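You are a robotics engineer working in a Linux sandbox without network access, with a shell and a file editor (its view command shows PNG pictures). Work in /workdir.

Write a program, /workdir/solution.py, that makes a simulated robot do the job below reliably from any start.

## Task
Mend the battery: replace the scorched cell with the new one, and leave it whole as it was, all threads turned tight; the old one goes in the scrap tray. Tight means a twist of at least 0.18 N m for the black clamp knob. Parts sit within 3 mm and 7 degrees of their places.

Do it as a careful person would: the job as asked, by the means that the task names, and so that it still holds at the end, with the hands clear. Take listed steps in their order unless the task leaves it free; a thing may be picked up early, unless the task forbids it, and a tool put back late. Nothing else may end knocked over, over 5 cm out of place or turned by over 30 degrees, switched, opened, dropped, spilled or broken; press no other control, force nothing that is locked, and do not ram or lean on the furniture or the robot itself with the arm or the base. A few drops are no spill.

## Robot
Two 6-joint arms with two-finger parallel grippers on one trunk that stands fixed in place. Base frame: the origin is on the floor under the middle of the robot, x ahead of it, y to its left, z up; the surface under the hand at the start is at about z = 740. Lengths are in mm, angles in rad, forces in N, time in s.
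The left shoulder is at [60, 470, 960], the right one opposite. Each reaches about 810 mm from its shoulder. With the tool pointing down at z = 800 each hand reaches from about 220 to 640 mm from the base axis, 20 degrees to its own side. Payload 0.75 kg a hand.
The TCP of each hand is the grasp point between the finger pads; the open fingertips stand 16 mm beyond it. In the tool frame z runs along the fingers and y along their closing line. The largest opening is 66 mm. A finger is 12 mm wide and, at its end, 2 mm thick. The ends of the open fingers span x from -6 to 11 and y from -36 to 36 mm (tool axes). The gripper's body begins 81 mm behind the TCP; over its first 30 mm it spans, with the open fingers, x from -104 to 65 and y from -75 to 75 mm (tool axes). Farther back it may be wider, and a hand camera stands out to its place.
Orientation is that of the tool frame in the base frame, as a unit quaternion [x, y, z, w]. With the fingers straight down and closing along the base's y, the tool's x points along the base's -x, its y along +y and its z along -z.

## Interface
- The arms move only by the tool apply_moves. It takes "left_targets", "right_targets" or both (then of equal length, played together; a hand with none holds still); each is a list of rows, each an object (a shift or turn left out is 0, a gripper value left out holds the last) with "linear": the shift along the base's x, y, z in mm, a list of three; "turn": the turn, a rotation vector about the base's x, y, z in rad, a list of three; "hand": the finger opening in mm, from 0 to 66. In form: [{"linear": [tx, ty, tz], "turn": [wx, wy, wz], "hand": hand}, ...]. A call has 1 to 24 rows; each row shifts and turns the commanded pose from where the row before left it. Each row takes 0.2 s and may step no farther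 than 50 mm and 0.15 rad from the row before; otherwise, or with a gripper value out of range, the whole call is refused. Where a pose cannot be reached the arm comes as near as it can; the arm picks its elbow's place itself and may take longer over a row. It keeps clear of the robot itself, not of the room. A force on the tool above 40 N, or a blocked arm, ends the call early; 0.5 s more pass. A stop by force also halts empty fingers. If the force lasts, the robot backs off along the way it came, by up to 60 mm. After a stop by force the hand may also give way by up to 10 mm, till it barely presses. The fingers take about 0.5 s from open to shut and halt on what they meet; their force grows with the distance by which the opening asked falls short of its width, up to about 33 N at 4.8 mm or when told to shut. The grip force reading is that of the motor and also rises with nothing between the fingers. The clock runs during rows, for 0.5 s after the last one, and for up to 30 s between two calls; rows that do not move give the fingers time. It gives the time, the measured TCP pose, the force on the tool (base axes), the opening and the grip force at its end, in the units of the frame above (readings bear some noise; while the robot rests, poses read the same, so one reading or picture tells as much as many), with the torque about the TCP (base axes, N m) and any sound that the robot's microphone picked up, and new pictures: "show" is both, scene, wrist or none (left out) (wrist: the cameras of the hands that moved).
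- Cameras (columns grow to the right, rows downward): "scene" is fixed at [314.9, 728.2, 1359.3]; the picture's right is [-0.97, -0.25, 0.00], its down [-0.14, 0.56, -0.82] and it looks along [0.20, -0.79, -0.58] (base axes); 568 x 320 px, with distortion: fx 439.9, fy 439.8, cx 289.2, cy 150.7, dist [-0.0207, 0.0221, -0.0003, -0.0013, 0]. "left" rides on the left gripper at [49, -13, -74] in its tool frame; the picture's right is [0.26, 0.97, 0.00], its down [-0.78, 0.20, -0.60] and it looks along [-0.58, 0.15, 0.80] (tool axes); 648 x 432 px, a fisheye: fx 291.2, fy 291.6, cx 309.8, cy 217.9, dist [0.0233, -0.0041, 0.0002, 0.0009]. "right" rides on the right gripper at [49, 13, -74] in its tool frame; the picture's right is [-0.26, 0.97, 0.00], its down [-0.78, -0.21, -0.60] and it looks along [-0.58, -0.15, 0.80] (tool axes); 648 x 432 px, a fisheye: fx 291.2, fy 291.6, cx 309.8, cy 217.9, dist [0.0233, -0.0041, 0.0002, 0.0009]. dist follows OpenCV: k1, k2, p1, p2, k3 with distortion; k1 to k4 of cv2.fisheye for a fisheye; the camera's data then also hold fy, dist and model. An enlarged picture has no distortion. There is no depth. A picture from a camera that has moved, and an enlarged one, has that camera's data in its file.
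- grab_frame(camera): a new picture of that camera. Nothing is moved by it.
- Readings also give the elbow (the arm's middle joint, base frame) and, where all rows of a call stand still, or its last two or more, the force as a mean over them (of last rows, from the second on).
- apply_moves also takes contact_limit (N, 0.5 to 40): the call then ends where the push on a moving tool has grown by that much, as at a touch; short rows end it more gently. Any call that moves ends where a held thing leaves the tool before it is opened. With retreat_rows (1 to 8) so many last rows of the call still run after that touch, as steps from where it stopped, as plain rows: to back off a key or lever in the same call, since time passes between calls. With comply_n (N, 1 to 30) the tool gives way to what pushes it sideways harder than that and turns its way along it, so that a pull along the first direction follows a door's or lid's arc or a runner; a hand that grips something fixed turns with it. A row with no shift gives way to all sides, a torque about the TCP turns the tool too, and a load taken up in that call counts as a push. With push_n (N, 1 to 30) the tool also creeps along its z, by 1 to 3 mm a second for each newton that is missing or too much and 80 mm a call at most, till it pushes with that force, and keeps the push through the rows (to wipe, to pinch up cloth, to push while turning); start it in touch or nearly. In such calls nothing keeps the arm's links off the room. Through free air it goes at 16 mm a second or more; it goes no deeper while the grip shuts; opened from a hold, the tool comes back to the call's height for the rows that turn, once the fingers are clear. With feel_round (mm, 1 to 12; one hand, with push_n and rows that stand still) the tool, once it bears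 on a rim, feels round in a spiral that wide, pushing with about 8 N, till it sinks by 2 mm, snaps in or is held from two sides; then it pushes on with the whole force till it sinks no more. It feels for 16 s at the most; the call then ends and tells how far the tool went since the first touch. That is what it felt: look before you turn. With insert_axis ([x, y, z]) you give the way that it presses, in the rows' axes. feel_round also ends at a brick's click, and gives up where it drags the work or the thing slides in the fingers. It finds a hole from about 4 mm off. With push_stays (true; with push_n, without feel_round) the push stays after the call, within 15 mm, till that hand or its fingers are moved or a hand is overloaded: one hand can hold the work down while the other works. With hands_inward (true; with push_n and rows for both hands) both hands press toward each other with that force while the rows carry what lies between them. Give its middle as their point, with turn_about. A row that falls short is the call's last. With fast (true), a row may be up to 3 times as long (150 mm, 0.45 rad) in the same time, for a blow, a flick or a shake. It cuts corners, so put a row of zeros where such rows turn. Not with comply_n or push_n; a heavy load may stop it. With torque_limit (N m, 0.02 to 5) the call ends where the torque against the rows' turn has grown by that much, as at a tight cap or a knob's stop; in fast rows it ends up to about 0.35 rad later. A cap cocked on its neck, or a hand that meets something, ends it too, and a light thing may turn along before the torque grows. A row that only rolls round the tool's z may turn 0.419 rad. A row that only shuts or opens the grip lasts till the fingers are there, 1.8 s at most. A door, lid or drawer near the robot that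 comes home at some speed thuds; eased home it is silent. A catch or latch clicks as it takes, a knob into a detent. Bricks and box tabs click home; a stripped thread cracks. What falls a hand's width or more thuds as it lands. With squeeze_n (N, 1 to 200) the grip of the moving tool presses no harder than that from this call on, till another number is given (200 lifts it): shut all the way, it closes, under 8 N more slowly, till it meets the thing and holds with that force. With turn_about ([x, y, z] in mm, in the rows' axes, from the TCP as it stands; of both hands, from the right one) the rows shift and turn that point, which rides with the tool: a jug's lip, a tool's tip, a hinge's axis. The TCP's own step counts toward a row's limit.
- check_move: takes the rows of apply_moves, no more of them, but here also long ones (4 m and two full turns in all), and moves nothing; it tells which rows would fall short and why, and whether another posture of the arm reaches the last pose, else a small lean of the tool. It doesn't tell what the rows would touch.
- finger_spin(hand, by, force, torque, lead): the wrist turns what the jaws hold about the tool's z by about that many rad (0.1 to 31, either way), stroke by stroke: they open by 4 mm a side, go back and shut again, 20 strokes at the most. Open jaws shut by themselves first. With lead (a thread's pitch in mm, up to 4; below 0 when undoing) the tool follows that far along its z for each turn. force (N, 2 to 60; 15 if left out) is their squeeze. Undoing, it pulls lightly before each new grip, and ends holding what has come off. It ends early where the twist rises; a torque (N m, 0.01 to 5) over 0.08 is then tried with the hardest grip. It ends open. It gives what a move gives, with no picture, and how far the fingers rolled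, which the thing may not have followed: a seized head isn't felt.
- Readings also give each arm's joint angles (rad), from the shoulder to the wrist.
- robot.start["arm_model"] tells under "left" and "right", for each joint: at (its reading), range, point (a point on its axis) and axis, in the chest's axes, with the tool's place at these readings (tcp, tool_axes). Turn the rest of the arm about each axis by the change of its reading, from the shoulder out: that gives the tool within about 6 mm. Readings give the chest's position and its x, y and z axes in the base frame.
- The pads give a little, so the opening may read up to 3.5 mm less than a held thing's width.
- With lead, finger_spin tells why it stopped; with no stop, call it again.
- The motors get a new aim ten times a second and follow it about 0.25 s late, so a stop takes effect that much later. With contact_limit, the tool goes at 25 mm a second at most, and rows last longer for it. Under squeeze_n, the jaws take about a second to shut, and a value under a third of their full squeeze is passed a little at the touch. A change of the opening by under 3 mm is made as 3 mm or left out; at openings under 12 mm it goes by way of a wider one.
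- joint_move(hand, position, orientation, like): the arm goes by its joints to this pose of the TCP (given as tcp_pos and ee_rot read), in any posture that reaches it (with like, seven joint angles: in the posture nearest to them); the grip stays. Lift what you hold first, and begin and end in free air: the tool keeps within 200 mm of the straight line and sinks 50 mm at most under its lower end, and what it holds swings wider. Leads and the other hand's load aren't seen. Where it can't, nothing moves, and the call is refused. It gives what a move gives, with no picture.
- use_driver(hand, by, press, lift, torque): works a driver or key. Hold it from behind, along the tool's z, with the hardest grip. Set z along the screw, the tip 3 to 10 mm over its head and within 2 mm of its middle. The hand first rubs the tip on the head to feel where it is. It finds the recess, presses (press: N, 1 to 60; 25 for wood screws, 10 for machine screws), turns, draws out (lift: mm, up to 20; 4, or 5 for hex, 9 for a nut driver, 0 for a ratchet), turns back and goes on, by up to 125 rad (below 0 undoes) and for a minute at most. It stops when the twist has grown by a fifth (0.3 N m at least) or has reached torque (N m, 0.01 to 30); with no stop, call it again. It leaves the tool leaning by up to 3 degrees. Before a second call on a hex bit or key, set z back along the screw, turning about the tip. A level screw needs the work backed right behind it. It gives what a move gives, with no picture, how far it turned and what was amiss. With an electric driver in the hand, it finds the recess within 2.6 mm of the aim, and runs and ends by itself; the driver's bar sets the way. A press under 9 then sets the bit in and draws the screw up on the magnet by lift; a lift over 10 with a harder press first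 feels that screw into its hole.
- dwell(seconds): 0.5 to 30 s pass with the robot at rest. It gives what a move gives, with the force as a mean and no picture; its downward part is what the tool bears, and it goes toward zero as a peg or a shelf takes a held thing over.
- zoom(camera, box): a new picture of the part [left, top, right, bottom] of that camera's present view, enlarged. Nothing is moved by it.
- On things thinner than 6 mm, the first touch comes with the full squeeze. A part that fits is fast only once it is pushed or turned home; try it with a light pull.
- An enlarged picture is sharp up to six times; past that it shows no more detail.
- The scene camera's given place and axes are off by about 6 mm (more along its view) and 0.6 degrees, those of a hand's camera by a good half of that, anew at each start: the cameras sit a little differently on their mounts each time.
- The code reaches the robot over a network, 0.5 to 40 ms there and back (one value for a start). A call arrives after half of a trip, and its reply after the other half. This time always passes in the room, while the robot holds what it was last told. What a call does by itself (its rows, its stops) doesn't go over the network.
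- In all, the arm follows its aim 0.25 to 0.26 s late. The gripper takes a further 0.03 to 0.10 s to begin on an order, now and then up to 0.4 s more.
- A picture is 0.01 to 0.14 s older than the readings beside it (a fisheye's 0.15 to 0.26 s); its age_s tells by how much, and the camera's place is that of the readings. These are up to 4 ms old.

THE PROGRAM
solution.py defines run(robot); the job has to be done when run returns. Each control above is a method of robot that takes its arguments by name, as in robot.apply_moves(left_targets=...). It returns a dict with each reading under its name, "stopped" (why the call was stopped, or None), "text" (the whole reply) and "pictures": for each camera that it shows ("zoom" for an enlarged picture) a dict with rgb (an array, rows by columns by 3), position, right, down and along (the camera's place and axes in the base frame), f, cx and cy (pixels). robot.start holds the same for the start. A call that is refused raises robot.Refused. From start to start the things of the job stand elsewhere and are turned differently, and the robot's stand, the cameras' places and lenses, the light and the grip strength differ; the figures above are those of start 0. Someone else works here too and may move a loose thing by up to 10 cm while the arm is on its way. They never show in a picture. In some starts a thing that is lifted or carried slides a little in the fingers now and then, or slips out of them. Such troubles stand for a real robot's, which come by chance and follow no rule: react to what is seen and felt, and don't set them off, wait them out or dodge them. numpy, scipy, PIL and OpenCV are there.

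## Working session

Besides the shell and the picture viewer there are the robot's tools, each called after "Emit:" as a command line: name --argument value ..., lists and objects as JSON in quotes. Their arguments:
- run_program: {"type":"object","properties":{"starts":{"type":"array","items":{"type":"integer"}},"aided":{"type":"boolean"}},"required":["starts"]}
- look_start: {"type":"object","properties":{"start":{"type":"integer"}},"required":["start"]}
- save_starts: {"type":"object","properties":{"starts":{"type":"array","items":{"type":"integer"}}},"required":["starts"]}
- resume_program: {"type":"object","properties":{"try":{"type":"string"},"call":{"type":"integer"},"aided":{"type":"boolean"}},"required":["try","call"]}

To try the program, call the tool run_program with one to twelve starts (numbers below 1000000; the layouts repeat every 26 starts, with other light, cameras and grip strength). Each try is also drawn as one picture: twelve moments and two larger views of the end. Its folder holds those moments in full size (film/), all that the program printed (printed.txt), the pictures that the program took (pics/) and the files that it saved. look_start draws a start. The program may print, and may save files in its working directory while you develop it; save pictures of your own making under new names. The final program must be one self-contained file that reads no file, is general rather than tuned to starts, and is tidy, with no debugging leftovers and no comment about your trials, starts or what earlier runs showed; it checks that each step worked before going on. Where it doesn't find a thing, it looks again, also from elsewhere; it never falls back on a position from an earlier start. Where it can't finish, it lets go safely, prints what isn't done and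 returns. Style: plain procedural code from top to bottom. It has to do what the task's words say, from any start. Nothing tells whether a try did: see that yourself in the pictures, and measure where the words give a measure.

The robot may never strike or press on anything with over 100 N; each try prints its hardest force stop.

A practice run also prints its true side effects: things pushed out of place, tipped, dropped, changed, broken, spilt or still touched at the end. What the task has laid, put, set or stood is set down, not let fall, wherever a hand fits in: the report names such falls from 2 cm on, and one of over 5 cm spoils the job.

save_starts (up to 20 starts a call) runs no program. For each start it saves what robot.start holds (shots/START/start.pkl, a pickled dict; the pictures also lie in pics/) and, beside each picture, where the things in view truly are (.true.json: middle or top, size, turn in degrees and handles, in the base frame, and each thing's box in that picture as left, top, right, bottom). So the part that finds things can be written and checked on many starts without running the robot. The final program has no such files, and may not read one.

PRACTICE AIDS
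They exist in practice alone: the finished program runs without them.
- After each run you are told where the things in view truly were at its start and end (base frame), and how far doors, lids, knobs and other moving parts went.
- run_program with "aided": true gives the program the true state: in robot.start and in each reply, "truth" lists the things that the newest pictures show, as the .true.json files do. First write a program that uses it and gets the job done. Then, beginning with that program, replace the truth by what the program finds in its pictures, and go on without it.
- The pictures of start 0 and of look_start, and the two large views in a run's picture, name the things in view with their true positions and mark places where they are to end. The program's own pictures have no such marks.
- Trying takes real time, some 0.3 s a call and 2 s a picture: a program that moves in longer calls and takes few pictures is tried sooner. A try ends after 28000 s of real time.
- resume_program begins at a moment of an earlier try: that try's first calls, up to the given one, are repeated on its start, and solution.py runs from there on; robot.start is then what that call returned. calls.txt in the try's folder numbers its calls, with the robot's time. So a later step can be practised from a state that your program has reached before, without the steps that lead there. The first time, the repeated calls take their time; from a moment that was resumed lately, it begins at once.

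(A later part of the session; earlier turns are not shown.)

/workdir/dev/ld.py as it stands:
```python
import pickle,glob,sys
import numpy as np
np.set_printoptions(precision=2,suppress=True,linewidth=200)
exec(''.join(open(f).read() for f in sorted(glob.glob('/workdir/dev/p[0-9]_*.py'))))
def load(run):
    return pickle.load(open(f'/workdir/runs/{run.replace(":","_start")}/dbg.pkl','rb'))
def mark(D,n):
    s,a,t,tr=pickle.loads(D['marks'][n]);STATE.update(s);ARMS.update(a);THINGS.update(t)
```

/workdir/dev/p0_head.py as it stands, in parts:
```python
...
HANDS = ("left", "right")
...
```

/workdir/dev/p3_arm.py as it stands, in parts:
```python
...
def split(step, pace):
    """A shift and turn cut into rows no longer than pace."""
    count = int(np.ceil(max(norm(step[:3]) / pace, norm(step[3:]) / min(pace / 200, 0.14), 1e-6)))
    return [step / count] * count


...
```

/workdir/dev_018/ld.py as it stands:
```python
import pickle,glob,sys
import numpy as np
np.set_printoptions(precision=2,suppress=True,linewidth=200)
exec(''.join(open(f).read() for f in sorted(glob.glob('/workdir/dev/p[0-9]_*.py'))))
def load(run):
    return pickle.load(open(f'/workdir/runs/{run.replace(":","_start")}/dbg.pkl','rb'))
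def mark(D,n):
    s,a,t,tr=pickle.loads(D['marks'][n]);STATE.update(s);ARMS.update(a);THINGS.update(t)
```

Emit:
run_program --starts '[37,39,46,47,48,49,50,51,52,54,56,57]'

```text
start 37: the program ran to its end; ended at 621 s after 401 calls; force stops 0; side effects: none; picture: runs/019_start37/film.png
truly, at the start (base frame, mm): green cell middle [484.0, 119.0, 782.0], turned -90.0 degrees; green cell middle [456.0, 119.0, 782.0], turned -90.0 degrees; new cell middle [409.0, 226.0, 772.0], turned -126.0 degrees; blue contact lid middle [470.0, 105.0, 817.0], turned -90.0 degrees; black clamp knob middle [470.0, 105.0, 832.0], turned -90.0 degrees; scorched cell middle [456.0, 91.0, 782.0], turned -90.0 degrees; scrap top [550.0, -40.0, 744.0], turned -81.0 degrees; cell stand middle [490.0, 245.0, 750.0], turned -90.0 degrees; blue blade fuse middle [468.0, 426.0, 758.0], turned -90.0 degrees; green terminal plug middle [520.0, 426.0, 757.0], turned -90.0 degrees; battery case middle [470.0, 105.0, 790.0], turned -90.0 degrees; red blade fuse middle [468.0, 478.0, 758.0], turned -90.0 degrees; scrap tray middle [550.0, -40.0, 754.0], turned -81.0 degrees; orange terminal plug middle [576.0, 426.0, 757.0], turned -90.0 degrees; green terminal plug middle [520.0, 478.0, 757.0], turned 90.0 degrees; slotted pad middle [520.0, 478.0, 747.0], turned -90.0 degrees
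truly, at the end (base frame, mm): green cell middle [484.0, 119.0, 782.0], turned -91.0 degrees; green cell middle [484.0, 91.0, 782.0], turned -90.0 degrees; green cell middle [456.0, 119.0, 782.0], turned -93.0 degrees; new cell middle [456.0, 91.0, 782.0], turned -47.0 degrees; blue contact lid middle [469.0, 105.0, 817.0], turned -90.0 degrees; black clamp knob middle [470.0, 105.0, 832.0], turned -169.0 degrees; scorched cell middle [532.0, -14.0, 776.0], turned -104.0 degrees; scrap top [550.0, -40.0, 744.0], turned -81.0 degrees; blue blade fuse middle [468.0, 426.0, 758.0], turned -90.0 degrees; ball bearing middle [485.0, -355.0, 745.0], turned -90.0 degrees; ball bearing middle [485.0, -285.0, 745.0], turned -90.0 degrees; cell stand middle [490.0, 245.0, 750.0], turned -90.0 degrees; red blade fuse middle [468.0, 478.0, 758.0], turned -90.0 degrees; green terminal plug middle [520.0, 426.0, 757.0], turned -90.0 degrees; brass contact ring middle [520.0, -220.0, 744.0], turned -90.0 degrees; yellow blade fuse middle [468.0, 530.0, 758.0], turned -90.0 degrees

start 39: the program ran to its end; ended at 625 s after 406 calls; force stops 0; side effects: none; picture: runs/019_start39/film.png
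truly, at the start (base frame, mm): green cell middle [484.0, 119.0, 782.0], turned -90.0 degrees; green cell middle [484.0, 91.0, 782.0], turned -90.0 degrees; green cell middle [456.0, 119.0, 782.0], turned -90.0 degrees; new cell middle [543.0, 49.0, 772.0], turned -64.0 degrees; blue contact lid middle [470.0, 105.0, 817.0], turned -90.0 degrees; black clamp knob middle [470.0, 105.0, 832.0], turned -90.0 degrees; scorched cell middle [456.0, 91.0, 782.0], turned -90.0 degrees; scrap top [473.0, -54.0, 744.0], turned -70.0 degrees; cell stand middle [490.0, 245.0, 750.0], turned -90.0 degrees; blue blade fuse middle [468.0, 426.0, 758.0], turned -90.0 degrees; green terminal plug middle [520.0, 426.0, 757.0], turned -90.0 degrees; red blade fuse middle [468.0, 478.0, 758.0], turned -90.0 degrees; battery case middle [470.0, 105.0, 790.0], turned -90.0 degrees; orange terminal plug middle [576.0, 426.0, 757.0], turned -90.0 degrees; scrap tray middle [473.0, -54.0, 754.0], turned -70.0 degrees; slotted pad middle [520.0, 478.0, 747.0], turned -90.0 degrees
truly, at the end (base frame, mm): green cell middle [484.0, 119.0, 782.0], turned -90.0 degrees; green cell middle [484.0, 91.0, 782.0], turned -89.0 degrees; green cell middle [456.0, 119.0, 782.0], turned -94.0 degrees; new cell middle [456.0, 91.0, 782.0], turned 117.0 degrees; blue contact lid middle [470.0, 105.0, 817.0], turned 1.0 degrees; black clamp knob middle [470.0, 105.0, 832.0], turned 145.0 degrees; scorched cell middle [446.0, -31.0, 776.0], turned 173.0 degrees; scrap top [472.0, -54.0, 744.0], turned -70.0 degrees; blue blade fuse middle [468.0, 426.0, 758.0], turned -90.0 degrees; ball bearing middle [485.0, -355.0, 745.0], turned -90.0 degrees; ball bearing middle [485.0, -285.0, 745.0], turned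 -90.0 degrees; red blade fuse middle [468.0, 478.0, 758.0], turned -90.0 degrees; cell stand middle [490.0, 245.0, 750.0], turned -90.0 degrees; green terminal plug middle [520.0, 426.0, 757.0], turned -90.0 degrees; yellow blade fuse middle [468.0, 530.0, 758.0], turned -90.0 degrees; green terminal plug middle [520.0, 478.0, 757.0], turned 90.0 degrees

start 46: the program ran to its end; ended at 241 s after 152 calls; force stops 0; side effects: pk case was pushed out of place; pk stand was pushed out of place; pk knob is still touched; picture: runs/019_start46/film.png
truly, at the start (base frame, mm): green cell middle [484.0, 91.0, 782.0], turned -90.0 degrees; green cell middle [456.0, 119.0, 782.0], turned -90.0 degrees; new cell middle [414.0, 4.0, 772.0], turned -174.0 degrees; blue contact lid middle [470.0, 105.0, 817.0], turned -90.0 degrees; black clamp knob middle [470.0, 105.0, 832.0], turned -90.0 degrees; scorched cell middle [456.0, 91.0, 782.0], turned -90.0 degrees; scrap top [347.0, 117.0, 744.0], turned 69.0 degrees; scrap tray middle [347.0, 117.0, 754.0], turned 69.0 degrees; battery case middle [470.0, 105.0, 790.0], turned -90.0 degrees; cell stand middle [490.0, 245.0, 750.0], turned -90.0 degrees; brass contact ring middle [520.0, -220.0, 744.0], turned -90.0 degrees; blue blade fuse middle [468.0, 426.0, 758.0], turned -90.0 degrees; ball bearing middle [485.0, -285.0, 745.0], turned -90.0 degrees; green terminal plug middle [520.0, 426.0, 757.0], turned -90.0 degrees; red blade fuse middle [468.0, 478.0, 758.0], turned -90.0 degrees; blue spacer middle [595.0, -220.0, 744.0], turned -90.0 degrees
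truly, at the end (base frame, mm): green cell middle [377.0, -52.0, 779.0], turned -95.0 degrees; green cell middle [352.0, -22.0, 778.0], turned -95.0 degrees; new cell middle [414.0, 4.0, 772.0], turned -174.0 degrees; blue contact lid middle [364.0, -36.0, 813.0], turned -95.0 degrees; black clamp knob middle [365.0, -36.0, 833.0], turned 145.0 degrees; scorched cell middle [349.0, -50.0, 778.0], turned -94.0 degrees; scrap top [398.0, -258.0, 4.0], turned 155.0 degrees; battery case middle [365.0, -37.0, 786.0], turned -94.0 degrees; brass contact ring middle [520.0, -220.0, 744.0], turned -90.0 degrees; ball bearing middle [485.0, -285.0, 745.0], turned -90.0 degrees; cell stand middle [417.0, 238.0, 750.0], turned -75.0 degrees; blue spacer middle [595.0, -220.0, 744.0], turned -90.0 degrees; brass contact ring middle [555.0, -285.0, 744.0], turned -90.0 degrees; ball bearing middle [485.0, -355.0, 745.0], turned -90.0 degrees; red spacer middle [625.0, -285.0, 744.0], turned -90.0 degrees; brass contact ring middle [555.0, -355.0, 744.0], turned -90.0 degrees

start 47: the program ran to its end; ended at 576 s after 379 calls; force stops 0; side effects: none; picture: runs/019_start47/film.png
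truly, at the start (base frame, mm): green cell middle [534.0, 169.0, 782.0], turned -90.0 degrees; green cell middle [506.0, 169.0, 782.0], turned -90.0 degrees; new cell middle [606.0, 150.0, 772.0], turned 74.0 degrees; blue contact lid middle [520.0, 155.0, 817.0], turned -90.0 degrees; black clamp knob middle [520.0, 155.0, 832.0], turned -90.0 degrees; scorched cell middle [506.0, 141.0, 782.0], turned -90.0 degrees; scrap top [474.0, -7.0, 744.0], turned -94.0 degrees; cell stand middle [540.0, 295.0, 750.0], turned -90.0 degrees; battery case middle [520.0, 155.0, 790.0], turned -90.0 degrees; scrap tray middle [474.0, -7.0, 754.0], turned -94.0 degrees; blue blade fuse middle [518.0, 476.0, 758.0], turned -90.0 degrees; green terminal plug middle [570.0, 476.0, 757.0], turned -90.0 degrees; red blade fuse middle [518.0, 528.0, 758.0], turned -90.0 degrees; brass contact ring middle [570.0, -170.0, 744.0], turned -90.0 degrees; ball bearing middle [535.0, -235.0, 745.0], turned -90.0 degrees; orange terminal plug middle [626.0, 476.0, 757.0], turned -90.0 degrees
truly, at the end (base frame, mm): green cell middle [534.0, 169.0, 782.0], turned -90.0 degrees; green cell middle [534.0, 141.0, 782.0], turned -87.0 degrees; green cell middle [506.0, 169.0, 782.0], turned -93.0 degrees; new cell middle [506.0, 141.0, 782.0], turned -167.0 degrees; blue contact lid middle [520.0, 155.0, 817.0], turned -90.0 degrees; black clamp knob middle [520.0, 155.0, 832.0], turned 134.0 degrees; scorched cell middle [462.0, 25.0, 776.0], turned 177.0 degrees; scrap top [474.0, -7.0, 744.0], turned -94.0 degrees; cell stand middle [540.0, 295.0, 750.0], turned -90.0 degrees; ball bearing middle [535.0, -305.0, 745.0], turned -90.0 degrees; blue blade fuse middle [518.0, 476.0, 758.0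], turned -90.0 degrees; ball bearing middle [535.0, -235.0, 745.0], turned -90.0 degrees; battery case middle [520.0, 155.0, 790.0], turned -90.0 degrees; red blade fuse middle [518.0, 528.0, 758.0], turned -90.0 degrees; green terminal plug middle [570.0, 476.0, 757.0], turned -90.0 degrees; slip ring rotor middle [615.0, -420.0, 804.0], turned -90.0 degrees

start 48: the program ran to its end; ended at 604 s after 391 calls; force stops 0; side effects: none; picture: runs/019_start48/film.png
truly, at the start (base frame, mm): green cell middle [484.0, 69.0, 782.0], turned -90.0 degrees; green cell middle [484.0, 41.0, 782.0], turned -90.0 degrees; green cell middle [456.0, 69.0, 782.0], turned -90.0 degrees; new cell middle [403.0, 191.0, 772.0], turned -157.0 degrees; blue contact lid middle [470.0, 55.0, 817.0], turned -90.0 degrees; black clamp knob middle [470.0, 55.0, 832.0], turned -90.0 degrees; scorched cell middle [456.0, 41.0, 782.0], turned -90.0 degrees; scrap top [442.0, -115.0, 744.0], turned -85.0 degrees; battery case middle [470.0, 55.0, 790.0], turned -90.0 degrees; cell stand middle [490.0, 195.0, 750.0], turned -90.0 degrees; scrap tray middle [442.0, -115.0, 754.0], turned -85.0 degrees; blue blade fuse middle [468.0, 376.0, 758.0], turned -90.0 degrees; leaflet middle [680.0, 102.0, 873.0], turned -99.0 degrees; green terminal plug middle [520.0, 376.0, 757.0], turned -90.0 degrees; orange terminal plug middle [576.0, 376.0, 757.0], turned -90.0 degrees; brass contact ring middle [520.0, -270.0, 744.0], turned -90.0 degrees
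truly, at the end (base frame, mm): green cell middle [484.0, 69.0, 782.0], turned -90.0 degrees; green cell middle [484.0, 41.0, 782.0], turned -89.0 degrees; green cell middle [456.0, 69.0, 782.0], turned -91.0 degrees; new cell middle [456.0, 41.0, 782.0], turned -72.0 degrees; blue contact lid middle [470.0, 55.0, 817.0], turned -90.0 degrees; black clamp knob middle [470.0, 55.0, 832.0], turned 130.0 degrees; scorched cell middle [423.0, -88.0, 776.0], turned 169.0 degrees; scrap top [442.0, -115.0, 744.0], turned -85.0 degrees; blue blade fuse middle [468.0, 376.0, 758.0], turned -90.0 degrees; ball bearing middle [485.0, -335.0, 745.0], turned -90.0 degrees; green terminal plug middle [520.0, 376.0, 757.0], turned -90.0 degrees; ball bearing middle [485.0, -405.0, 745.0], turned -90.0 degrees; green terminal plug middle [520.0, 428.0, 757.0], turned 90.0 degrees; cell stand middle [490.0, 195.0, 750.0], turned -90.0 degrees; slotted pad middle [520.0, 428.0, 747.0], turned -90.0 degrees; brass contact ring middle [520.0, -270.0, 744.0], turned -90.0 degrees

start 49: the program ran to its end; ended at 582 s after 367 calls; force stops 0; side effects: none; picture: runs/019_start49/film.png
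truly, at the start (base frame, mm): green cell middle [534.0, 169.0, 782.0], turned -90.0 degrees; green cell middle [506.0, 169.0, 782.0], turned -90.0 degrees; new cell middle [440.0, 400.0, 772.0], turned -148.0 degrees; blue contact lid middle [520.0, 155.0, 817.0], turned -90.0 degrees; black clamp knob middle [520.0, 155.0, 832.0], turned -90.0 degrees; scorched cell middle [506.0, 141.0, 782.0], turned -90.0 degrees; scrap top [520.0, 6.0, 744.0], turned -88.0 degrees; blue blade fuse middle [518.0, 476.0, 758.0], turned -90.0 degrees; cell stand middle [540.0, 295.0, 750.0], turned -90.0 degrees; green terminal plug middle [570.0, 476.0, 757.0], turned -90.0 degrees; red blade fuse middle [518.0, 528.0, 758.0], turned -90.0 degrees; green terminal plug middle [570.0, 528.0, 757.0], turned 90.0 degrees; orange terminal plug middle [626.0, 476.0, 757.0], turned -90.0 degrees; battery case middle [520.0, 155.0, 790.0], turned -90.0 degrees; slotted pad middle [570.0, 528.0, 747.0], turned -90.0 degrees; yellow blade fuse middle [518.0, 580.0, 758.0], turned -90.0 degrees
truly, at the end (base frame, mm): green cell middle [533.0, 169.0, 782.0], turned -90.0 degrees; green cell middle [534.0, 141.0, 782.0], turned -86.0 degrees; green cell middle [505.0, 169.0, 782.0], turned -92.0 degrees; new cell middle [505.0, 141.0, 782.0], turned -93.0 degrees; blue contact lid middle [519.0, 155.0, 817.0], turned -89.0 degrees; black clamp knob middle [520.0, 155.0, 832.0], turned -128.0 degrees; scorched cell middle [504.0, 36.0, 776.0], turned -179.0 degrees; scrap top [520.0, 6.0, 744.0], turned -89.0 degrees; ball bearing middle [535.0, -305.0, 745.0], turned -90.0 degrees; cell stand middle [540.0, 295.0, 750.0], turned -90.0 degrees; blue blade fuse middle [518.0, 476.0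, 758.0], turned -90.0 degrees; ball bearing middle [535.0, -235.0, 745.0], turned -90.0 degrees; battery case middle [520.0, 155.0, 790.0], turned -90.0 degrees; red blade fuse middle [518.0, 528.0, 758.0], turned -90.0 degrees; slip ring rotor middle [615.0, -420.0, 804.0], turned -90.0 degrees; green terminal plug middle [570.0, 476.0, 757.0], turned -90.0 degrees

start 50: the program ran to its end; ended at 541 s after 348 calls; force stops 0; side effects: none; picture: runs/019_start50/film.png
truly, at the start (base frame, mm): green cell middle [534.0, 169.0, 782.0], turned -90.0 degrees; green cell middle [506.0, 169.0, 782.0], turned -90.0 degrees; new cell middle [577.0, 240.0, 772.0], turned 154.0 degrees; blue contact lid middle [520.0, 155.0, 817.0], turned -90.0 degrees; black clamp knob middle [520.0, 155.0, 832.0], turned -90.0 degrees; scorched cell middle [506.0, 141.0, 782.0], turned -90.0 degrees; scrap top [540.0, 3.0, 744.0], turned -74.0 degrees; cell stand middle [540.0, 295.0, 750.0], turned -90.0 degrees; battery case middle [520.0, 155.0, 790.0], turned -90.0 degrees; scrap tray middle [540.0, 3.0, 754.0], turned -74.0 degrees; blue blade fuse middle [518.0, 476.0, 758.0], turned -90.0 degrees; green terminal plug middle [570.0, 476.0, 757.0], turned -90.0 degrees; red blade fuse middle [518.0, 528.0, 758.0], turned -90.0 degrees; brass contact ring middle [570.0, -170.0, 744.0], turned -90.0 degrees; ball bearing middle [535.0, -235.0, 745.0], turned -90.0 degrees; orange terminal plug middle [626.0, 476.0, 757.0], turned -90.0 degrees
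truly, at the end (base frame, mm): green cell middle [534.0, 169.0, 782.0], turned -89.0 degrees; green cell middle [534.0, 141.0, 782.0], turned -86.0 degrees; green cell middle [506.0, 169.0, 782.0], turned -90.0 degrees; new cell middle [506.0, 141.0, 782.0], turned 56.0 degrees; blue contact lid middle [520.0, 155.0, 817.0], turned -89.0 degrees; black clamp knob middle [520.0, 155.0, 832.0], turned 131.0 degrees; scorched cell middle [516.0, 27.0, 776.0], turned -180.0 degrees; scrap top [540.0, 3.0, 744.0], turned -74.0 degrees; cell stand middle [540.0, 295.0, 750.0], turned -90.0 degrees; ball bearing middle [535.0, -305.0, 745.0], turned -90.0 degrees; blue blade fuse middle [518.0, 476.0, 758.0], turned -90.0 degrees; ball bearing middle [535.0, -235.0, 745.0], turned -90.0 degrees; battery case middle [520.0, 155.0, 790.0], turned -90.0 degrees; red blade fuse middle [518.0, 528.0, 758.0], turned -90.0 degrees; green terminal plug middle [570.0, 476.0, 757.0], turned -90.0 degrees; slip ring rotor middle [615.0, -420.0, 804.0], turned -90.0 degrees

start 51: the program ran to its end; ended at 557 s after 362 calls; force stops 0; side effects: none; picture: runs/019_start51/film.png
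truly, at the start (base frame, mm): green cell middle [534.0, 169.0, 782.0], turned -90.0 degrees; green cell middle [506.0, 169.0, 782.0], turned -90.0 degrees; new cell middle [632.0, 98.0, 772.0], turned 22.0 degrees; blue contact lid middle [520.0, 155.0, 817.0], turned -90.0 degrees; black clamp knob middle [520.0, 155.0, 832.0], turned -90.0 degrees; scorched cell middle [506.0, 141.0, 782.0], turned -90.0 degrees; scrap top [400.0, 144.0, 744.0], turned -121.0 degrees; scrap tray middle [400.0, 144.0, 754.0], turned -121.0 degrees; blue blade fuse middle [518.0, 476.0, 758.0], turned -90.0 degrees; cell stand middle [540.0, 295.0, 750.0], turned -90.0 degrees; red blade fuse middle [518.0, 528.0, 758.0], turned -90.0 degrees; green terminal plug middle [570.0, 476.0, 757.0], turned -90.0 degrees; battery case middle [520.0, 155.0, 790.0], turned -90.0 degrees; yellow blade fuse middle [518.0, 580.0, 758.0], turned -90.0 degrees; green terminal plug middle [570.0, 528.0, 757.0], turned 90.0 degrees; slotted pad middle [570.0, 528.0, 747.0], turned -90.0 degrees
truly, at the end (base frame, mm): green cell middle [534.0, 169.0, 782.0], turned -90.0 degrees; green cell middle [534.0, 141.0, 782.0], turned -91.0 degrees; green cell middle [506.0, 169.0, 782.0], turned -85.0 degrees; new cell middle [506.0, 141.0, 782.0], turned 87.0 degrees; blue contact lid middle [520.0, 155.0, 817.0], turned -90.0 degrees; black clamp knob middle [520.0, 155.0, 832.0], turned 128.0 degrees; scorched cell middle [405.0, 181.0, 776.0], turned -175.0 degrees; scrap top [400.0, 144.0, 744.0], turned -121.0 degrees; scrap tray middle [400.0, 144.0, 754.0], turned -121.0 degrees; cell stand middle [540.0, 295.0, 750.0], turned -90.0 degrees; ball bearing middle [535.0, -305.0, 745.0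], turned -90.0 degrees; blue blade fuse middle [518.0, 476.0, 758.0], turned -90.0 degrees; ball bearing middle [535.0, -235.0, 745.0], turned -90.0 degrees; battery case middle [520.0, 155.0, 790.0], turned -90.0 degrees; red blade fuse middle [518.0, 528.0, 758.0], turned -90.0 degrees; green terminal plug middle [570.0, 476.0, 757.0], turned -90.0 degrees

start 52: the program ran to its end; ended at 578 s after 370 calls; force stops 0; side effects: none; picture: runs/019_start52/film.png
truly, at the start (base frame, mm): green cell middle [534.0, 141.0, 782.0], turned -90.0 degrees; green cell middle [506.0, 169.0, 782.0], turned -90.0 degrees; new cell middle [604.0, 181.0, 772.0], turned 6.0 degrees; blue contact lid middle [520.0, 155.0, 817.0], turned -90.0 degrees; black clamp knob middle [520.0, 155.0, 832.0], turned -90.0 degrees; scorched cell middle [506.0, 141.0, 782.0], turned -90.0 degrees; scrap top [464.0, -9.0, 744.0], turned -70.0 degrees; scrap tray middle [464.0, -9.0, 754.0], turned -70.0 degrees; cell stand middle [540.0, 295.0, 750.0], turned -90.0 degrees; blue blade fuse middle [518.0, 476.0, 758.0], turned -90.0 degrees; battery case middle [520.0, 155.0, 790.0], turned -90.0 degrees; brass contact ring middle [570.0, -170.0, 744.0], turned -90.0 degrees; ball bearing middle [535.0, -235.0, 745.0], turned -90.0 degrees; green terminal plug middle [570.0, 476.0, 757.0], turned -90.0 degrees; green terminal plug middle [570.0, 528.0, 757.0], turned 90.0 degrees; ball bearing middle [535.0, -305.0, 745.0], turned -90.0 degrees
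truly, at the end (base frame, mm): green cell middle [534.0, 169.0, 782.0], turned -90.0 degrees; green cell middle [534.0, 141.0, 782.0], turned -89.0 degrees; green cell middle [506.0, 169.0, 782.0], turned -91.0 degrees; new cell middle [506.0, 141.0, 782.0], turned 123.0 degrees; blue contact lid middle [520.0, 155.0, 817.0], turned -90.0 degrees; black clamp knob middle [520.0, 155.0, 832.0], turned 31.0 degrees; scorched cell middle [437.0, 14.0, 776.0], turned 175.0 degrees; scrap top [463.0, -9.0, 744.0], turned -70.0 degrees; cell stand middle [540.0, 295.0, 750.0], turned -90.0 degrees; ball bearing middle [535.0, -305.0, 745.0], turned -90.0 degrees; blue blade fuse middle [518.0, 476.0, 758.0], turned -90.0 degrees; ball bearing middle [535.0, -235.0, 745.0], turned -90.0 degrees; battery case middle [520.0, 155.0, 790.0], turned -91.0 degrees; green terminal plug middle [570.0, 476.0, 757.0], turned -90.0 degrees; slip ring rotor middle [615.0, -420.0, 804.0], turned -90.0 degrees; brass contact ring middle [605.0, -305.0, 744.0], turned -90.0 degrees

start 54: the program ran to its end; ended at 551 s after 352 calls; force stops 0; side effects: none; picture: runs/019_start54/film.png
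truly, at the start (base frame, mm): green cell middle [484.0, 119.0, 782.0], turned -90.0 degrees; green cell middle [456.0, 119.0, 782.0], turned -90.0 degrees; new cell middle [380.0, 131.0, 772.0], turned 32.0 degrees; blue contact lid middle [470.0, 105.0, 817.0], turned -90.0 degrees; black clamp knob middle [470.0, 105.0, 832.0], turned -90.0 degrees; scorched cell middle [456.0, 91.0, 782.0], turned -90.0 degrees; scrap top [352.0, -44.0, 744.0], turned 67.0 degrees; scrap tray middle [352.0, -44.0, 754.0], turned 67.0 degrees; battery case middle [470.0, 105.0, 790.0], turned -90.0 degrees; brass contact ring middle [520.0, -220.0, 744.0], turned -90.0 degrees; ball bearing middle [485.0, -285.0, 745.0], turned -90.0 degrees; cell stand middle [490.0, 245.0, 750.0], turned -90.0 degrees; blue spacer middle [595.0, -220.0, 744.0], turned -90.0 degrees; brass contact ring middle [555.0, -285.0, 744.0], turned -90.0 degrees; blue blade fuse middle [468.0, 426.0, 758.0], turned -90.0 degrees; ball bearing middle [485.0, -355.0, 745.0], turned -90.0 degrees
truly, at the end (base frame, mm): green cell middle [484.0, 119.0, 782.0], turned -90.0 degrees; green cell middle [484.0, 91.0, 782.0], turned -88.0 degrees; green cell middle [456.0, 119.0, 782.0], turned -88.0 degrees; new cell middle [456.0, 91.0, 782.0], turned 124.0 degrees; blue contact lid middle [470.0, 105.0, 817.0], turned -90.0 degrees; black clamp knob middle [470.0, 105.0, 832.0], turned 149.0 degrees; scorched cell middle [351.0, -9.0, 776.0], turned 166.0 degrees; scrap top [352.0, -44.0, 744.0], turned 67.0 degrees; blue blade fuse middle [468.0, 426.0, 758.0], turned -90.0 degrees; ball bearing middle [485.0, -355.0, 745.0], turned -90.0 degrees; ball bearing middle [485.0, -285.0, 745.0], turned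 -90.0 degrees; cell stand middle [490.0, 245.0, 750.0], turned -90.0 degrees; red blade fuse middle [468.0, 478.0, 758.0], turned -90.0 degrees; green terminal plug middle [520.0, 426.0, 757.0], turned -90.0 degrees; brass contact ring middle [520.0, -220.0, 744.0], turned -90.0 degrees; yellow blade fuse middle [468.0, 530.0, 758.0], turned -90.0 degrees

start 56: the program ran to its end; ended at 728 s after 494 calls; force stops 0; side effects: none; picture: runs/019_start56/film.png
truly, at the start (base frame, mm): green cell middle [534.0, 91.0, 782.0], turned -90.0 degrees; green cell middle [506.0, 119.0, 782.0], turned -90.0 degrees; new cell middle [430.0, 109.0, 772.0], turned 162.0 degrees; blue contact lid middle [520.0, 105.0, 817.0], turned -90.0 degrees; black clamp knob middle [520.0, 105.0, 832.0], turned -90.0 degrees; scorched cell middle [506.0, 91.0, 782.0], turned -90.0 degrees; scrap top [413.0, -3.0, 744.0], turned -111.0 degrees; cell stand middle [540.0, 245.0, 750.0], turned -90.0 degrees; battery case middle [520.0, 105.0, 790.0], turned -90.0 degrees; green terminal plug middle [570.0, 426.0, 757.0], turned -90.0 degrees; scrap tray middle [413.0, -3.0, 754.0], turned -111.0 degrees; orange terminal plug middle [626.0, 426.0, 757.0], turned -90.0 degrees; slotted pad middle [570.0, 478.0, 747.0], turned -90.0 degrees; black relay middle [626.0, 478.0, 762.0], turned 90.0 degrees; leaflet middle [749.0, 120.0, 873.0], turned -94.0 degrees; black relay middle [626.0, 530.0, 762.0], turned -90.0 degrees
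truly, at the end (base frame, mm): green cell middle [534.0, 119.0, 782.0], turned -91.0 degrees; green cell middle [533.0, 91.0, 782.0], turned -90.0 degrees; green cell middle [506.0, 119.0, 782.0], turned -90.0 degrees; new cell middle [505.0, 91.0, 782.0], turned -107.0 degrees; blue contact lid middle [519.0, 105.0, 817.0], turned -90.0 degrees; black clamp knob middle [520.0, 105.0, 832.0], turned -167.0 degrees; scorched cell middle [410.0, 34.0, 776.0], turned 161.0 degrees; scrap top [413.0, -3.0, 744.0], turned -111.0 degrees; ball bearing middle [535.0, -355.0, 745.0], turned -90.0 degrees; ball bearing middle [535.0, -285.0, 745.0], turned -90.0 degrees; cell stand middle [540.0, 245.0, 750.0], turned -90.0 degrees; green terminal plug middle [570.0, 426.0, 757.0], turned -90.0 degrees; brass contact ring middle [570.0, -220.0, 744.0], turned -90.0 degrees; green terminal plug middle [570.0, 478.0, 757.0], turned 90.0 degrees; battery case middle [520.0, 105.0, 790.0], turned -91.0 degrees; slotted pad middle [570.0, 478.0, 747.0], turned -90.0 degrees

start 57: the program ran to its end; ended at 632 s after 415 calls; force stops 0; side effects: none; picture: runs/019_start57/film.png
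truly, at the start (base frame, mm): green cell middle [484.0, -81.0, 782.0], turned -90.0 degrees; green cell middle [456.0, -81.0, 782.0], turned -90.0 degrees; new cell middle [397.0, 61.0, 772.0], turned -177.0 degrees; blue contact lid middle [470.0, -95.0, 817.0], turned -90.0 degrees; black clamp knob middle [470.0, -95.0, 832.0], turned -90.0 degrees; scorched cell middle [456.0, -109.0, 782.0], turned -90.0 degrees; scrap top [596.0, -100.0, 744.0], turned 85.0 degrees; battery case middle [470.0, -95.0, 790.0], turned -90.0 degrees; brass contact ring middle [520.0, -420.0, 744.0], turned -90.0 degrees; scrap tray middle [596.0, -100.0, 754.0], turned 85.0 degrees; ball bearing middle [485.0, -485.0, 745.0], turned -90.0 degrees; cell stand middle [490.0, 45.0, 750.0], turned -90.0 degrees; blue blade fuse middle [468.0, 226.0, 758.0], turned -90.0 degrees; blue spacer middle [595.0, -420.0, 744.0], turned -90.0 degrees; red blade fuse middle [468.0, 278.0, 758.0], turned -90.0 degrees; brass contact ring middle [555.0, -485.0, 744.0], turned -90.0 degrees
truly, at the end (base frame, mm): green cell middle [484.0, -81.0, 782.0], turned -89.0 degrees; green cell middle [484.0, -109.0, 782.0], turned -85.0 degrees; green cell middle [456.0, -81.0, 782.0], turned -94.0 degrees; new cell middle [456.0, -109.0, 782.0], turned 171.0 degrees; blue contact lid middle [469.0, -95.0, 817.0], turned -88.0 degrees; black clamp knob middle [470.0, -95.0, 832.0], turned -75.0 degrees; scorched cell middle [579.0, -129.0, 776.0], turned -101.0 degrees; scrap top [596.0, -100.0, 744.0], turned 85.0 degrees; red blade fuse middle [468.0, 278.0, 758.0], turned -90.0 degrees; blue blade fuse middle [468.0, 226.0, 758.0], turned -90.0 degrees; green terminal plug middle [520.0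, 330.0, 757.0], turned -90.0 degrees; green terminal plug middle [520.0, 278.0, 757.0], turned 90.0 degrees; slotted pad middle [520.0, 278.0, 747.0], turned -90.0 degrees; green terminal plug middle [520.0, 226.0, 757.0], turned -90.0 degrees; brass contact ring middle [520.0, -420.0, 744.0], turned -90.0 degrees; ball bearing middle [485.0, -485.0, 745.0], turned -90.0 degrees
```

```bash
cd /workdir && dev/sm 019 | sed 's/.workdir.runs.//;s/.printed.txt//' | cut -c1-110; W=140 dev/lg 019:46 '>> find_battery' 75 '^       st|fingers|^  stroke|^  roll|^  spot|^  sight_b|close_on' | awk '!/fit [0-9] |fit 10 /' | sed 's/ F \[.*//' | head -64
```

```text
== 019_start37
!! done
twists [0.24 0.39 0.27 0.22] 0.11
== 019_start39
!! done
twists [0.36 0.36 0.36 0.36] 0.1
== 019_start46
!! Trouble: the knob isn't on the rod
!! Trouble: there is no bare place for the knob
!! Trouble: there is no bare place for the knob
== 019_start47
!! done
twists [0.25 0.38 0.28 0.36] 0.095
== 019_start48
!! done
twists [0.34 0.37 0.28 0.23] 0.1
== 019_start49
!! done
twists [0.28 0.26 0.18 0.16 0.28 0.26] 0.125
== 019_start50
!! done
twists [0.27 0.38 0.33 0.33] 0.08
== 019_start51
!! done
twists [0.38 0.24 0.35 0.27] 0.08
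== 019_start52
!! done
twists [0.27 0.39 0.36 0.21] 0.1
== 019_start54
!! done
twists [0.22 0.26 0.36 0.32] 0.10500000000000001
== 019_start56
!! Trouble: the left arm was stopped: stopped in row 6 (left hand): the held thing left the tool; the commande
!! done
twists [0.33 0.28 0.23 0.29] 0.1
== 019_start57
!! done
twists [0.27 0.38 0.36 0.4 ] 0.08
>> find_battery [] call 0 t 0.0 real 0
 take_bearings [True] 9+1 -> True [-157.3 48.7 291.5] ax [18.1 -6.9] yaw -20.2
 battery [478.27 105.43 740. ] 0.4 offsets [-0. -0.06 -0.13 -0.13 0.32 0.03]
 error [-0. -0. 0.24] [0. 0.01 -0. ] grip [0. 0. 0.] [0. 0.]
>> survey ['left'] call 10 t 9.7 real 36
 travel [] 10+1 -> [-168.9 146.3 291.3] ax [18.8 -5.7] yaw -16.9
 fit 13 18 battery 0.41 [-1.24 0.13 1.9 ] [-0.49 -0.03 2.31]
 fit 13 19 battery 0.86 [1.69 -2.1 0.42] [-0.58 0.06 -0.27]
 fit 13 20 battery 0.39 [1.1 -0.33 3.06] [-0.35 -1.2 -3.39]
 fit 13 21 battery 0.86 [0. -0. -0.] [-0. 0. -0.]
 fit 13 22 battery 0.86 [-0. 0. 0.] [0. -0. 0.]
 take_bearings [True] 12+1 -> True [-171.6 144.7 292.1] ax [18.9 -5.1] yaw -16.7
 battery [476.16 100.48 740. ] -1.3 offsets [0. -0.08 -0.21 -0.42 0.3 1.77]
 error [0.04 -0.6 0.63] [0.3 -0.02 0.13] grip [0. 0. 0.] [0. 0.]
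 travel [] 13+1 -> [-167.9 22.5 289.6] ax [18.5 -6.8] yaw -20.3
 fit 16 24 battery 0.46 [3.31 -0.82 2.07] [-1.01 -1.56 2.85]
 fit 16 25 battery 0.85 [2.78 0.99 -0.16] [0.39 -0.07 0.09]
 fit 16 26 battery 0.39 [-0.97 3.65 1.52] [1.86 1.26 -0.93]
 fit 16 27 battery 0.85 [0.01 -0. -0.02] [0. 0. 0.]
 fit 16 28 battery 0.85 [-0. -0. 0.] [-0. -0. 0.]
 take_bearings [True] 15+1 -> True [-170.3 23.8 289.8] ax [18.4 -7.2] yaw -20.4
 battery [478.27 103.61 740. ] -0.5 offsets [-0. -0.11 -0.23 -0.21 0.51 0.87]
 error [-0.94 0.44 0.55] [-0.05 0.05 0.03] grip [0. 0. 0.] [0. 0.]
 travel [] 16+1 -> [-169.2 -99.7 291.2] ax [18. -8.2] yaw -24.1
 fit 19 30 battery 0.46 [0.07 0.08 1.21] [0.27 -0.22 4.62]
 fit 19 31 battery 0.9 [0.39 -0.57 0.53] [-0.23 -0.05 -0.27]
 fit 19 32 battery 0.42 [-2.18 -0.41 3.61] [0.23 -0.34 -3.12]
 fit 19 33 battery 0.89 [-0. -0. 0.] [-0. -0. -0.]
 fit 19 34 battery 0.89 [0. -0. 0.] [0. -0. -0.]
 take_bearings [True] 18+1 -> True [-168.8 -101.1 290.5] ax [18. -7.9] yaw -23.8
 battery [478.57 104.83 740. ] -0.3 offsets [-0. -0.11 -0.22 -0.13 0.6 0.61]
 error [-0.11 -0.73 -0.15] [0.14 0.1 0.21] grip [0. 0. 0.] [0. 0.]
 travel [] 19+1 -> [-168.7 -101.3 291.5] ax [18. -7.9] yaw -23.7
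 fit 22 35 cell 0.85 [8.26 -1.5 -1.41] [-0.03 0.49 0. ]
 at [422.51 3.58 740. ] 0
 at [356.68 118.27 740. ] 68
 travel [] 22+1 -> [-169.2 14.7 287. ] ax [18.1 -7.1] yaw -21.4
 travel [] 24+1 -> [-168. 146. 291.4] ax [19.1 -5.6] yaw -16.1
>> remove_knob ['left'] call 26 t 38.2 real 92
 travel [39] 26+2 -> [0.7 3.7 149.6] ax [-0. 0.] yaw -169.2
 fit 29 36 battery 0.36 [-5.26 -5.82 1.42] [-1.09 1.43 0.14]
 fit 29 37 battery 0.55 [-18.97 -0.88 11.59] [-0.33 4.1 -0.4 ]
 error [8.91 -0.59 -10.65] [0.44 -4.01 0.62] grip [0. 0. 0.] [0. 0.]
 go_exactly [2, 3] 29+2 -> [-0. 1.1 124.2] ax [-0.4 -0.2] yaw -170.1
 fit 32 38 battery 0.52 [-1.67 -1.26 -2.19] [-0.05 -0.05 -0.11]
 error [10.71 0.55 -8.46] [0.5 -3.95 0.73] grip [0. 0. 0.] [0. 0.]
 fit 32 39 knob 0.5 [-0.49 -0.47 -1.49] [-0.05 -0.06 0. ]
!! Trouble: the knob isn't on the rod
>> recover ['left'] call 32 t 48.7 real 111
 rise [40] 33+1 -> [3.8 1.1 167.9] ax [-0.2 -0.4] yaw -169.5
>> remove_knob ['left'] call 34 t 53.6 real 114
 travel [39] 34+1 -> [2. 2.1 146.9] ax [0. 0.1] yaw -169.4
 fit 36 40 battery 0.66 [0.74 -3.53 -8.52] [0.15 -1.09 0.14]
 error [12.97 4.48 -0.01] [0.35 -2.86 0.59] grip [0. 0. 0.] [0. 0.]
 go_exactly [2, 3] 36+2 -> [-0.1 -0.8 126. ] ax [-0.3 0.4] yaw -169.4
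 fit 39 41 battery 0.81 [-0.48 0.09 -0.74] [0.13 -2.06 0.4 ]
 error [18.01 4.62 0.64] [0.24 -0.79 0.19] grip [0. 0. 0.] [0. 0.]
 fit 39 42 knob 0.92 [-0. -0.01 -0.18] [-0.01 -0.12 0. ]
 knob_height [] 38+1 -> 0.0 [4.9 -0.6 126.7] ax [-2.4 0.3] yaw -169.8
 go_exactly [0.9, 1.5] 39+3 -> [-0. 0.7 105. ] ax [-0.1 -0.1] yaw -169.8
 fit 47 43 battery 0.82 [0.78 -0.35 -0.48] [-0.11 -0.14 0.58]
```

View /workdir/runs/019_start46/film.png

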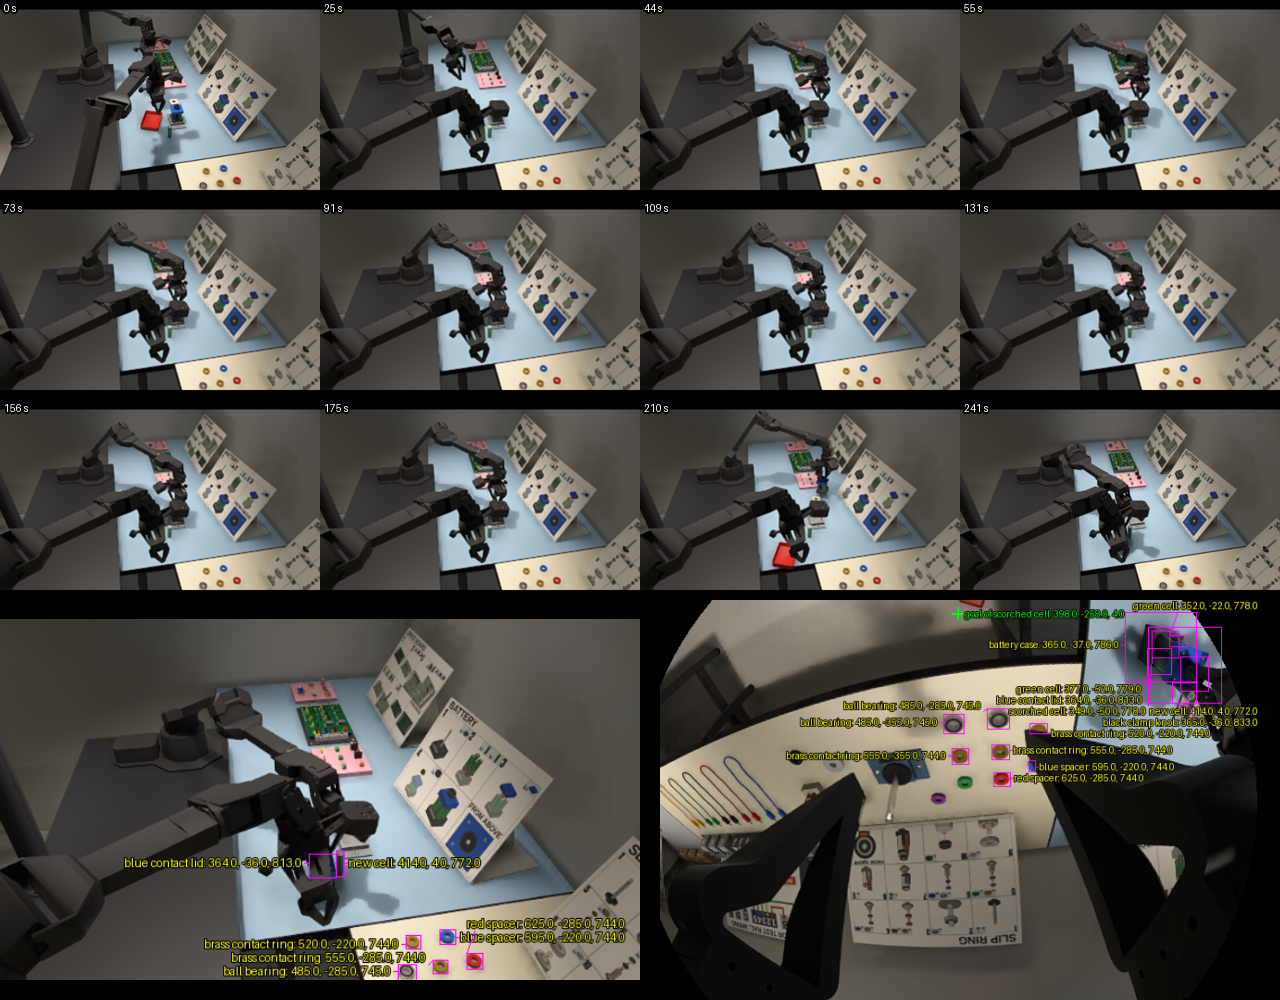

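```bash
cd /workdir && grep fingers runs/019_start46/printed.txt | cut -c1-90; W=140 dev/lg 019:46 'fit 47 43' 300 '^       st|fingers|^  stroke|^  roll|^  spot|^  sight_b|close_on|go_exactly|error' | sed 's/ F \[.*//;s/ ax .*//' | sed '/>> put_aside/,$d' | grep -v 'fit [0-9][0-9] ' | tr '\n' '|'; echo; for s in 37 39 47 48 49 50 51 52 54 56 57; do sed '/>> put_aside/,$d' runs/019_start$s/printed.txt | awk '/knob_height/{printf "%s ",$5} END {print ""}'; done; python3 - <<'E'
exec(open('/workdir/dev/ld.py').read())
for r in sorted(glob.glob('/workdir/runs/01[89]_start*')):
    D=load(r.split('/')[-1]);s,a,t,tr=pickle.loads(list(D['marks'].values())[-1]);s,a0,t,tr=pickle.loads(D['marks'][0])
    print(r[-2:],*[f"{(a[h]['mount'][:3,3]-a0[h]['mount'][:3,3]).round(1)} {a[h]['calibrated']:.2f}" for h in HANDS],end=' | ')
E
python3 dev/show.py 019:46 1 2 17 23 s420
```

```text
     fit 1 0 fingers 0.96 [ 0.19 -2.8  -2.09] [ 0.12 -0.02 -0.23]
     fit 4 1 fingers 0.56 [-5.15  0.06 -4.03] [0.   0.01 0.01]
     fit 8 2 fingers 0.6 [ -4.71   5.3  -11.12] [ 0.01 -0.02 -0.01]
     fit 12 17 fingers 0.56 [-7.25  1.43 -3.79] [-0.02 -0.02  0.02]
     fit 15 23 fingers 0.58 [ -4.71   5.29 -11.07] [ 0.01 -0.02  0.  ]
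     fit 18 29 fingers 0.59 [-7.21  1.42 -3.86] [-0.01 -0.02  0.01]
 knob_height [] 46+1 -> 0.84 [3.3 5.5 109.4]| travel [39] 47+1 -> [0.8 4.5 136.4]| knob_height [] 50+1 -> 1.27 [-2. 0.2 127.5]| knob_height [] 59+1 -> 1.59 [2.3 4.4 106.9]| knob_height [] 66+1 -> 3.06 [5. 7.8 106.5]| travel [39] 67+1 -> [0.4 2.7 152.6]| knob_height [] 70+1 -> 2.73 [0. -0.6 129.3]| knob_height [] 80+1 -> 2.74 [-2.1 0.3 109.2]| knob_height [] 87+1 -> 3.19 [-2.6 0.7 106.9]| knob_height [] 95+1 -> 8.56 [2.3 -1.7 110.7]| fit 104 61 battery 0.74 [-0.23 -0.38 0.14] [-0.07 0.17 -0.37]| fit 104 62 knob 0.95 [0.33 0.28 -3.21] [0.26 0.05 -0. ]| knob_height [] 103+1 -> 4.89 [5.1 3.6 116.7]| travel [39] 104+1 -> [-0.7 3.6 140.6]| fit 106 63 battery 0.81 [-0.12 0.21 0.1 ] [-0.04 0.1 -0.28]| fit 108 64 battery 0.83 [-0.45 0.02 -0.19] [0.05 0.41 0.08]| fit 108 65 knob 0.92 [0.08 0.19 0.71] [0.21 -0. 0. ]| knob_height [] 107+1 -> 5.37 [-2.4 0.2 130. ]| fit 115 66 battery 0.82 [0.16 0.31 0.31] [0.51 -0.25 0.17]| fit 115 67 knob 0.93 [0.36 0.37 0.46] [-0.03 -0.01 -0. ]| knob_height [] 114+1 -> 5.34 [5.6 3.3 110.9]| travel [39] 115+1 -> [-0.2 4.5 139.7]| fit 117 68 battery 0.84 [-0.57 0.19 -0.01] [0.03 0.55 -0.12]| fit 121 69 battery 0.84 [0.97 -0.18 0.25] [0.01 -0.67 -0.12]| fit 121 70 knob 0.94 [0.36 0.4 0.81] [0.04 0.11 0. ]| knob_height [] 120+1 -> 5.47 [1.4 0.6 131.2]| rise [7] 125+4 -> [6. 4.8 97.6]| fit 130 71 knob 0.45 [1.5 3.96 4.48] [-0.67 0.66 0. ]| fit 130 72 knob 0.93 [5.53 4.03 2.72] [1.46 -4.63 0. ]| fit 130 73 battery 0.37 [8.11 1.68 0.74] [0.6 -1.72 0.26]| fit 130 74 battery 0.77 [19.44 0.47 9.62] [-2.52 -3.98 -0.07]| rise [15] 130+1 -> [-0.8 -5.5 106.9]|
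0.46 0.86 1.65 2.55 3.21 4.12 4.72 5.13 6.21 6.43 
0.53 0.72 1.54 2.31 2.96 3.74 4.44 5.08 5.64 6.15 
0.66 0.67 1.04 1.67 2.56 3.17 3.92 4.81 5.56 6.14 
0.45 0.84 1.52 2.27 2.94 3.69 4.37 5.07 5.89 6.06 
0.57 1.09 1.3 2.0 2.52 3.09 3.84 5.36 6.03 
0.58 0.9 1.25 2.07 2.67 3.21 4.09 4.61 5.61 5.88 
1.03 1.11 1.35 1.81 2.51 3.44 4.19 4.9 5.87 5.94 
0.99 0.95 1.7 2.01 2.67 3.63 4.43 4.76 5.22 5.57 5.62 
0.42 1.18 1.52 2.25 2.71 3.65 4.56 5.03 5.62 6.17 
0.54 1.04 1.66 2.44 3.25 3.89 4.28 5.09 5.72 6.01 10.2 7.31 7.07 
0.0 1.31 1.17 1.59 2.4 3.25 3.8 4.36 4.9 5.27 5.39 5.6 
27 [-2.8  0.6 -5.2] 0.97 [0. 0. 0.] 0.00 | 29 [-4.2 -2.5  4.8] 0.96 [-0.6  3.4  1.4] 0.97 | 32 [-1.5  1.3  2.8] 0.95 [ 2.4  2.9 -1. ] 0.96 | 33 [-0.6 -0.8 -1. ] 0.96 [ 0.9 -1.3 -1.5] 0.97 | 34 [-1.4 -2.7 -6. ] 0.96 [-2.2  3.   1.6] 0.96 | 37 [-1.7  0.6  7.2] 0.92 [-3.   4.2 -4.5] 0.96 | 38 [ 0.4 -0.6  1.9] 0.97 [ 2.3  2.5 -4.3] 0.97 | 39 [ 0.2 -0.2  1.5] 0.96 [-0.   1.6 -3.1] 0.95 | 41 [-2.9  0.1  2.2] 0.94 [ 1.1  3.  -2.2] 0.97 | 42 [-2.2 -0.5 -3.6] 0.96 [0. 0. 0.] 0.00 | 44 [ 3.3  2.2 -2.4] 0.99 [-2.3  0.1  0.6] 0.98 | 45 [-5.8  1.4  2.8] 0.92 [-5.2  1.4  2.5] 0.95 | 37 [-1.7  0.6  7.3] 0.92 [-3.   4.2 -4.5] 0.96 | 39 [ 0.2 -0.1  1.7] 0.95 [-0.   1.6 -3.1] 0.95 | 46 [0. 0. 0.] 0.00 [-0.3  2.8  2. ] 0.96 | 47 [ 3.9 -2.   0.3] 0.97 [-4.9 -0.6 -2.5] 0.96 | 48 [1.4 3.2 1.6] 0.94 [0. 0. 0.] 0.00 | 49 [-3.7  1.4  2. ] 0.94 [-1.8 -4.8  2.9] 0.93 | 50 [ 1.9 -0.1 -2.1] 0.95 [-1.2 -1.8  4.3] 0.95 | 51 [2.4 0.1 1.3] 0.96 [ 1.8 -4.9  0.8] 0.95 | 52 [ 1.9 -4.4 -2. ] 0.98 [-3.6 -0.9 -1. ] 0.95 | 54 [-2.3  1.3  0.2] 0.96 [0.3 0.  2.8] 0.94 | 56 [-3.9 -1.2 -3.6] 0.95 [ 1.6  2.7 -3.9] 0.97 | 57 [ 1.3  0.5 -5.6] 0.96 [-1.7 -4.3 -2.2] 0.96 | 
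```

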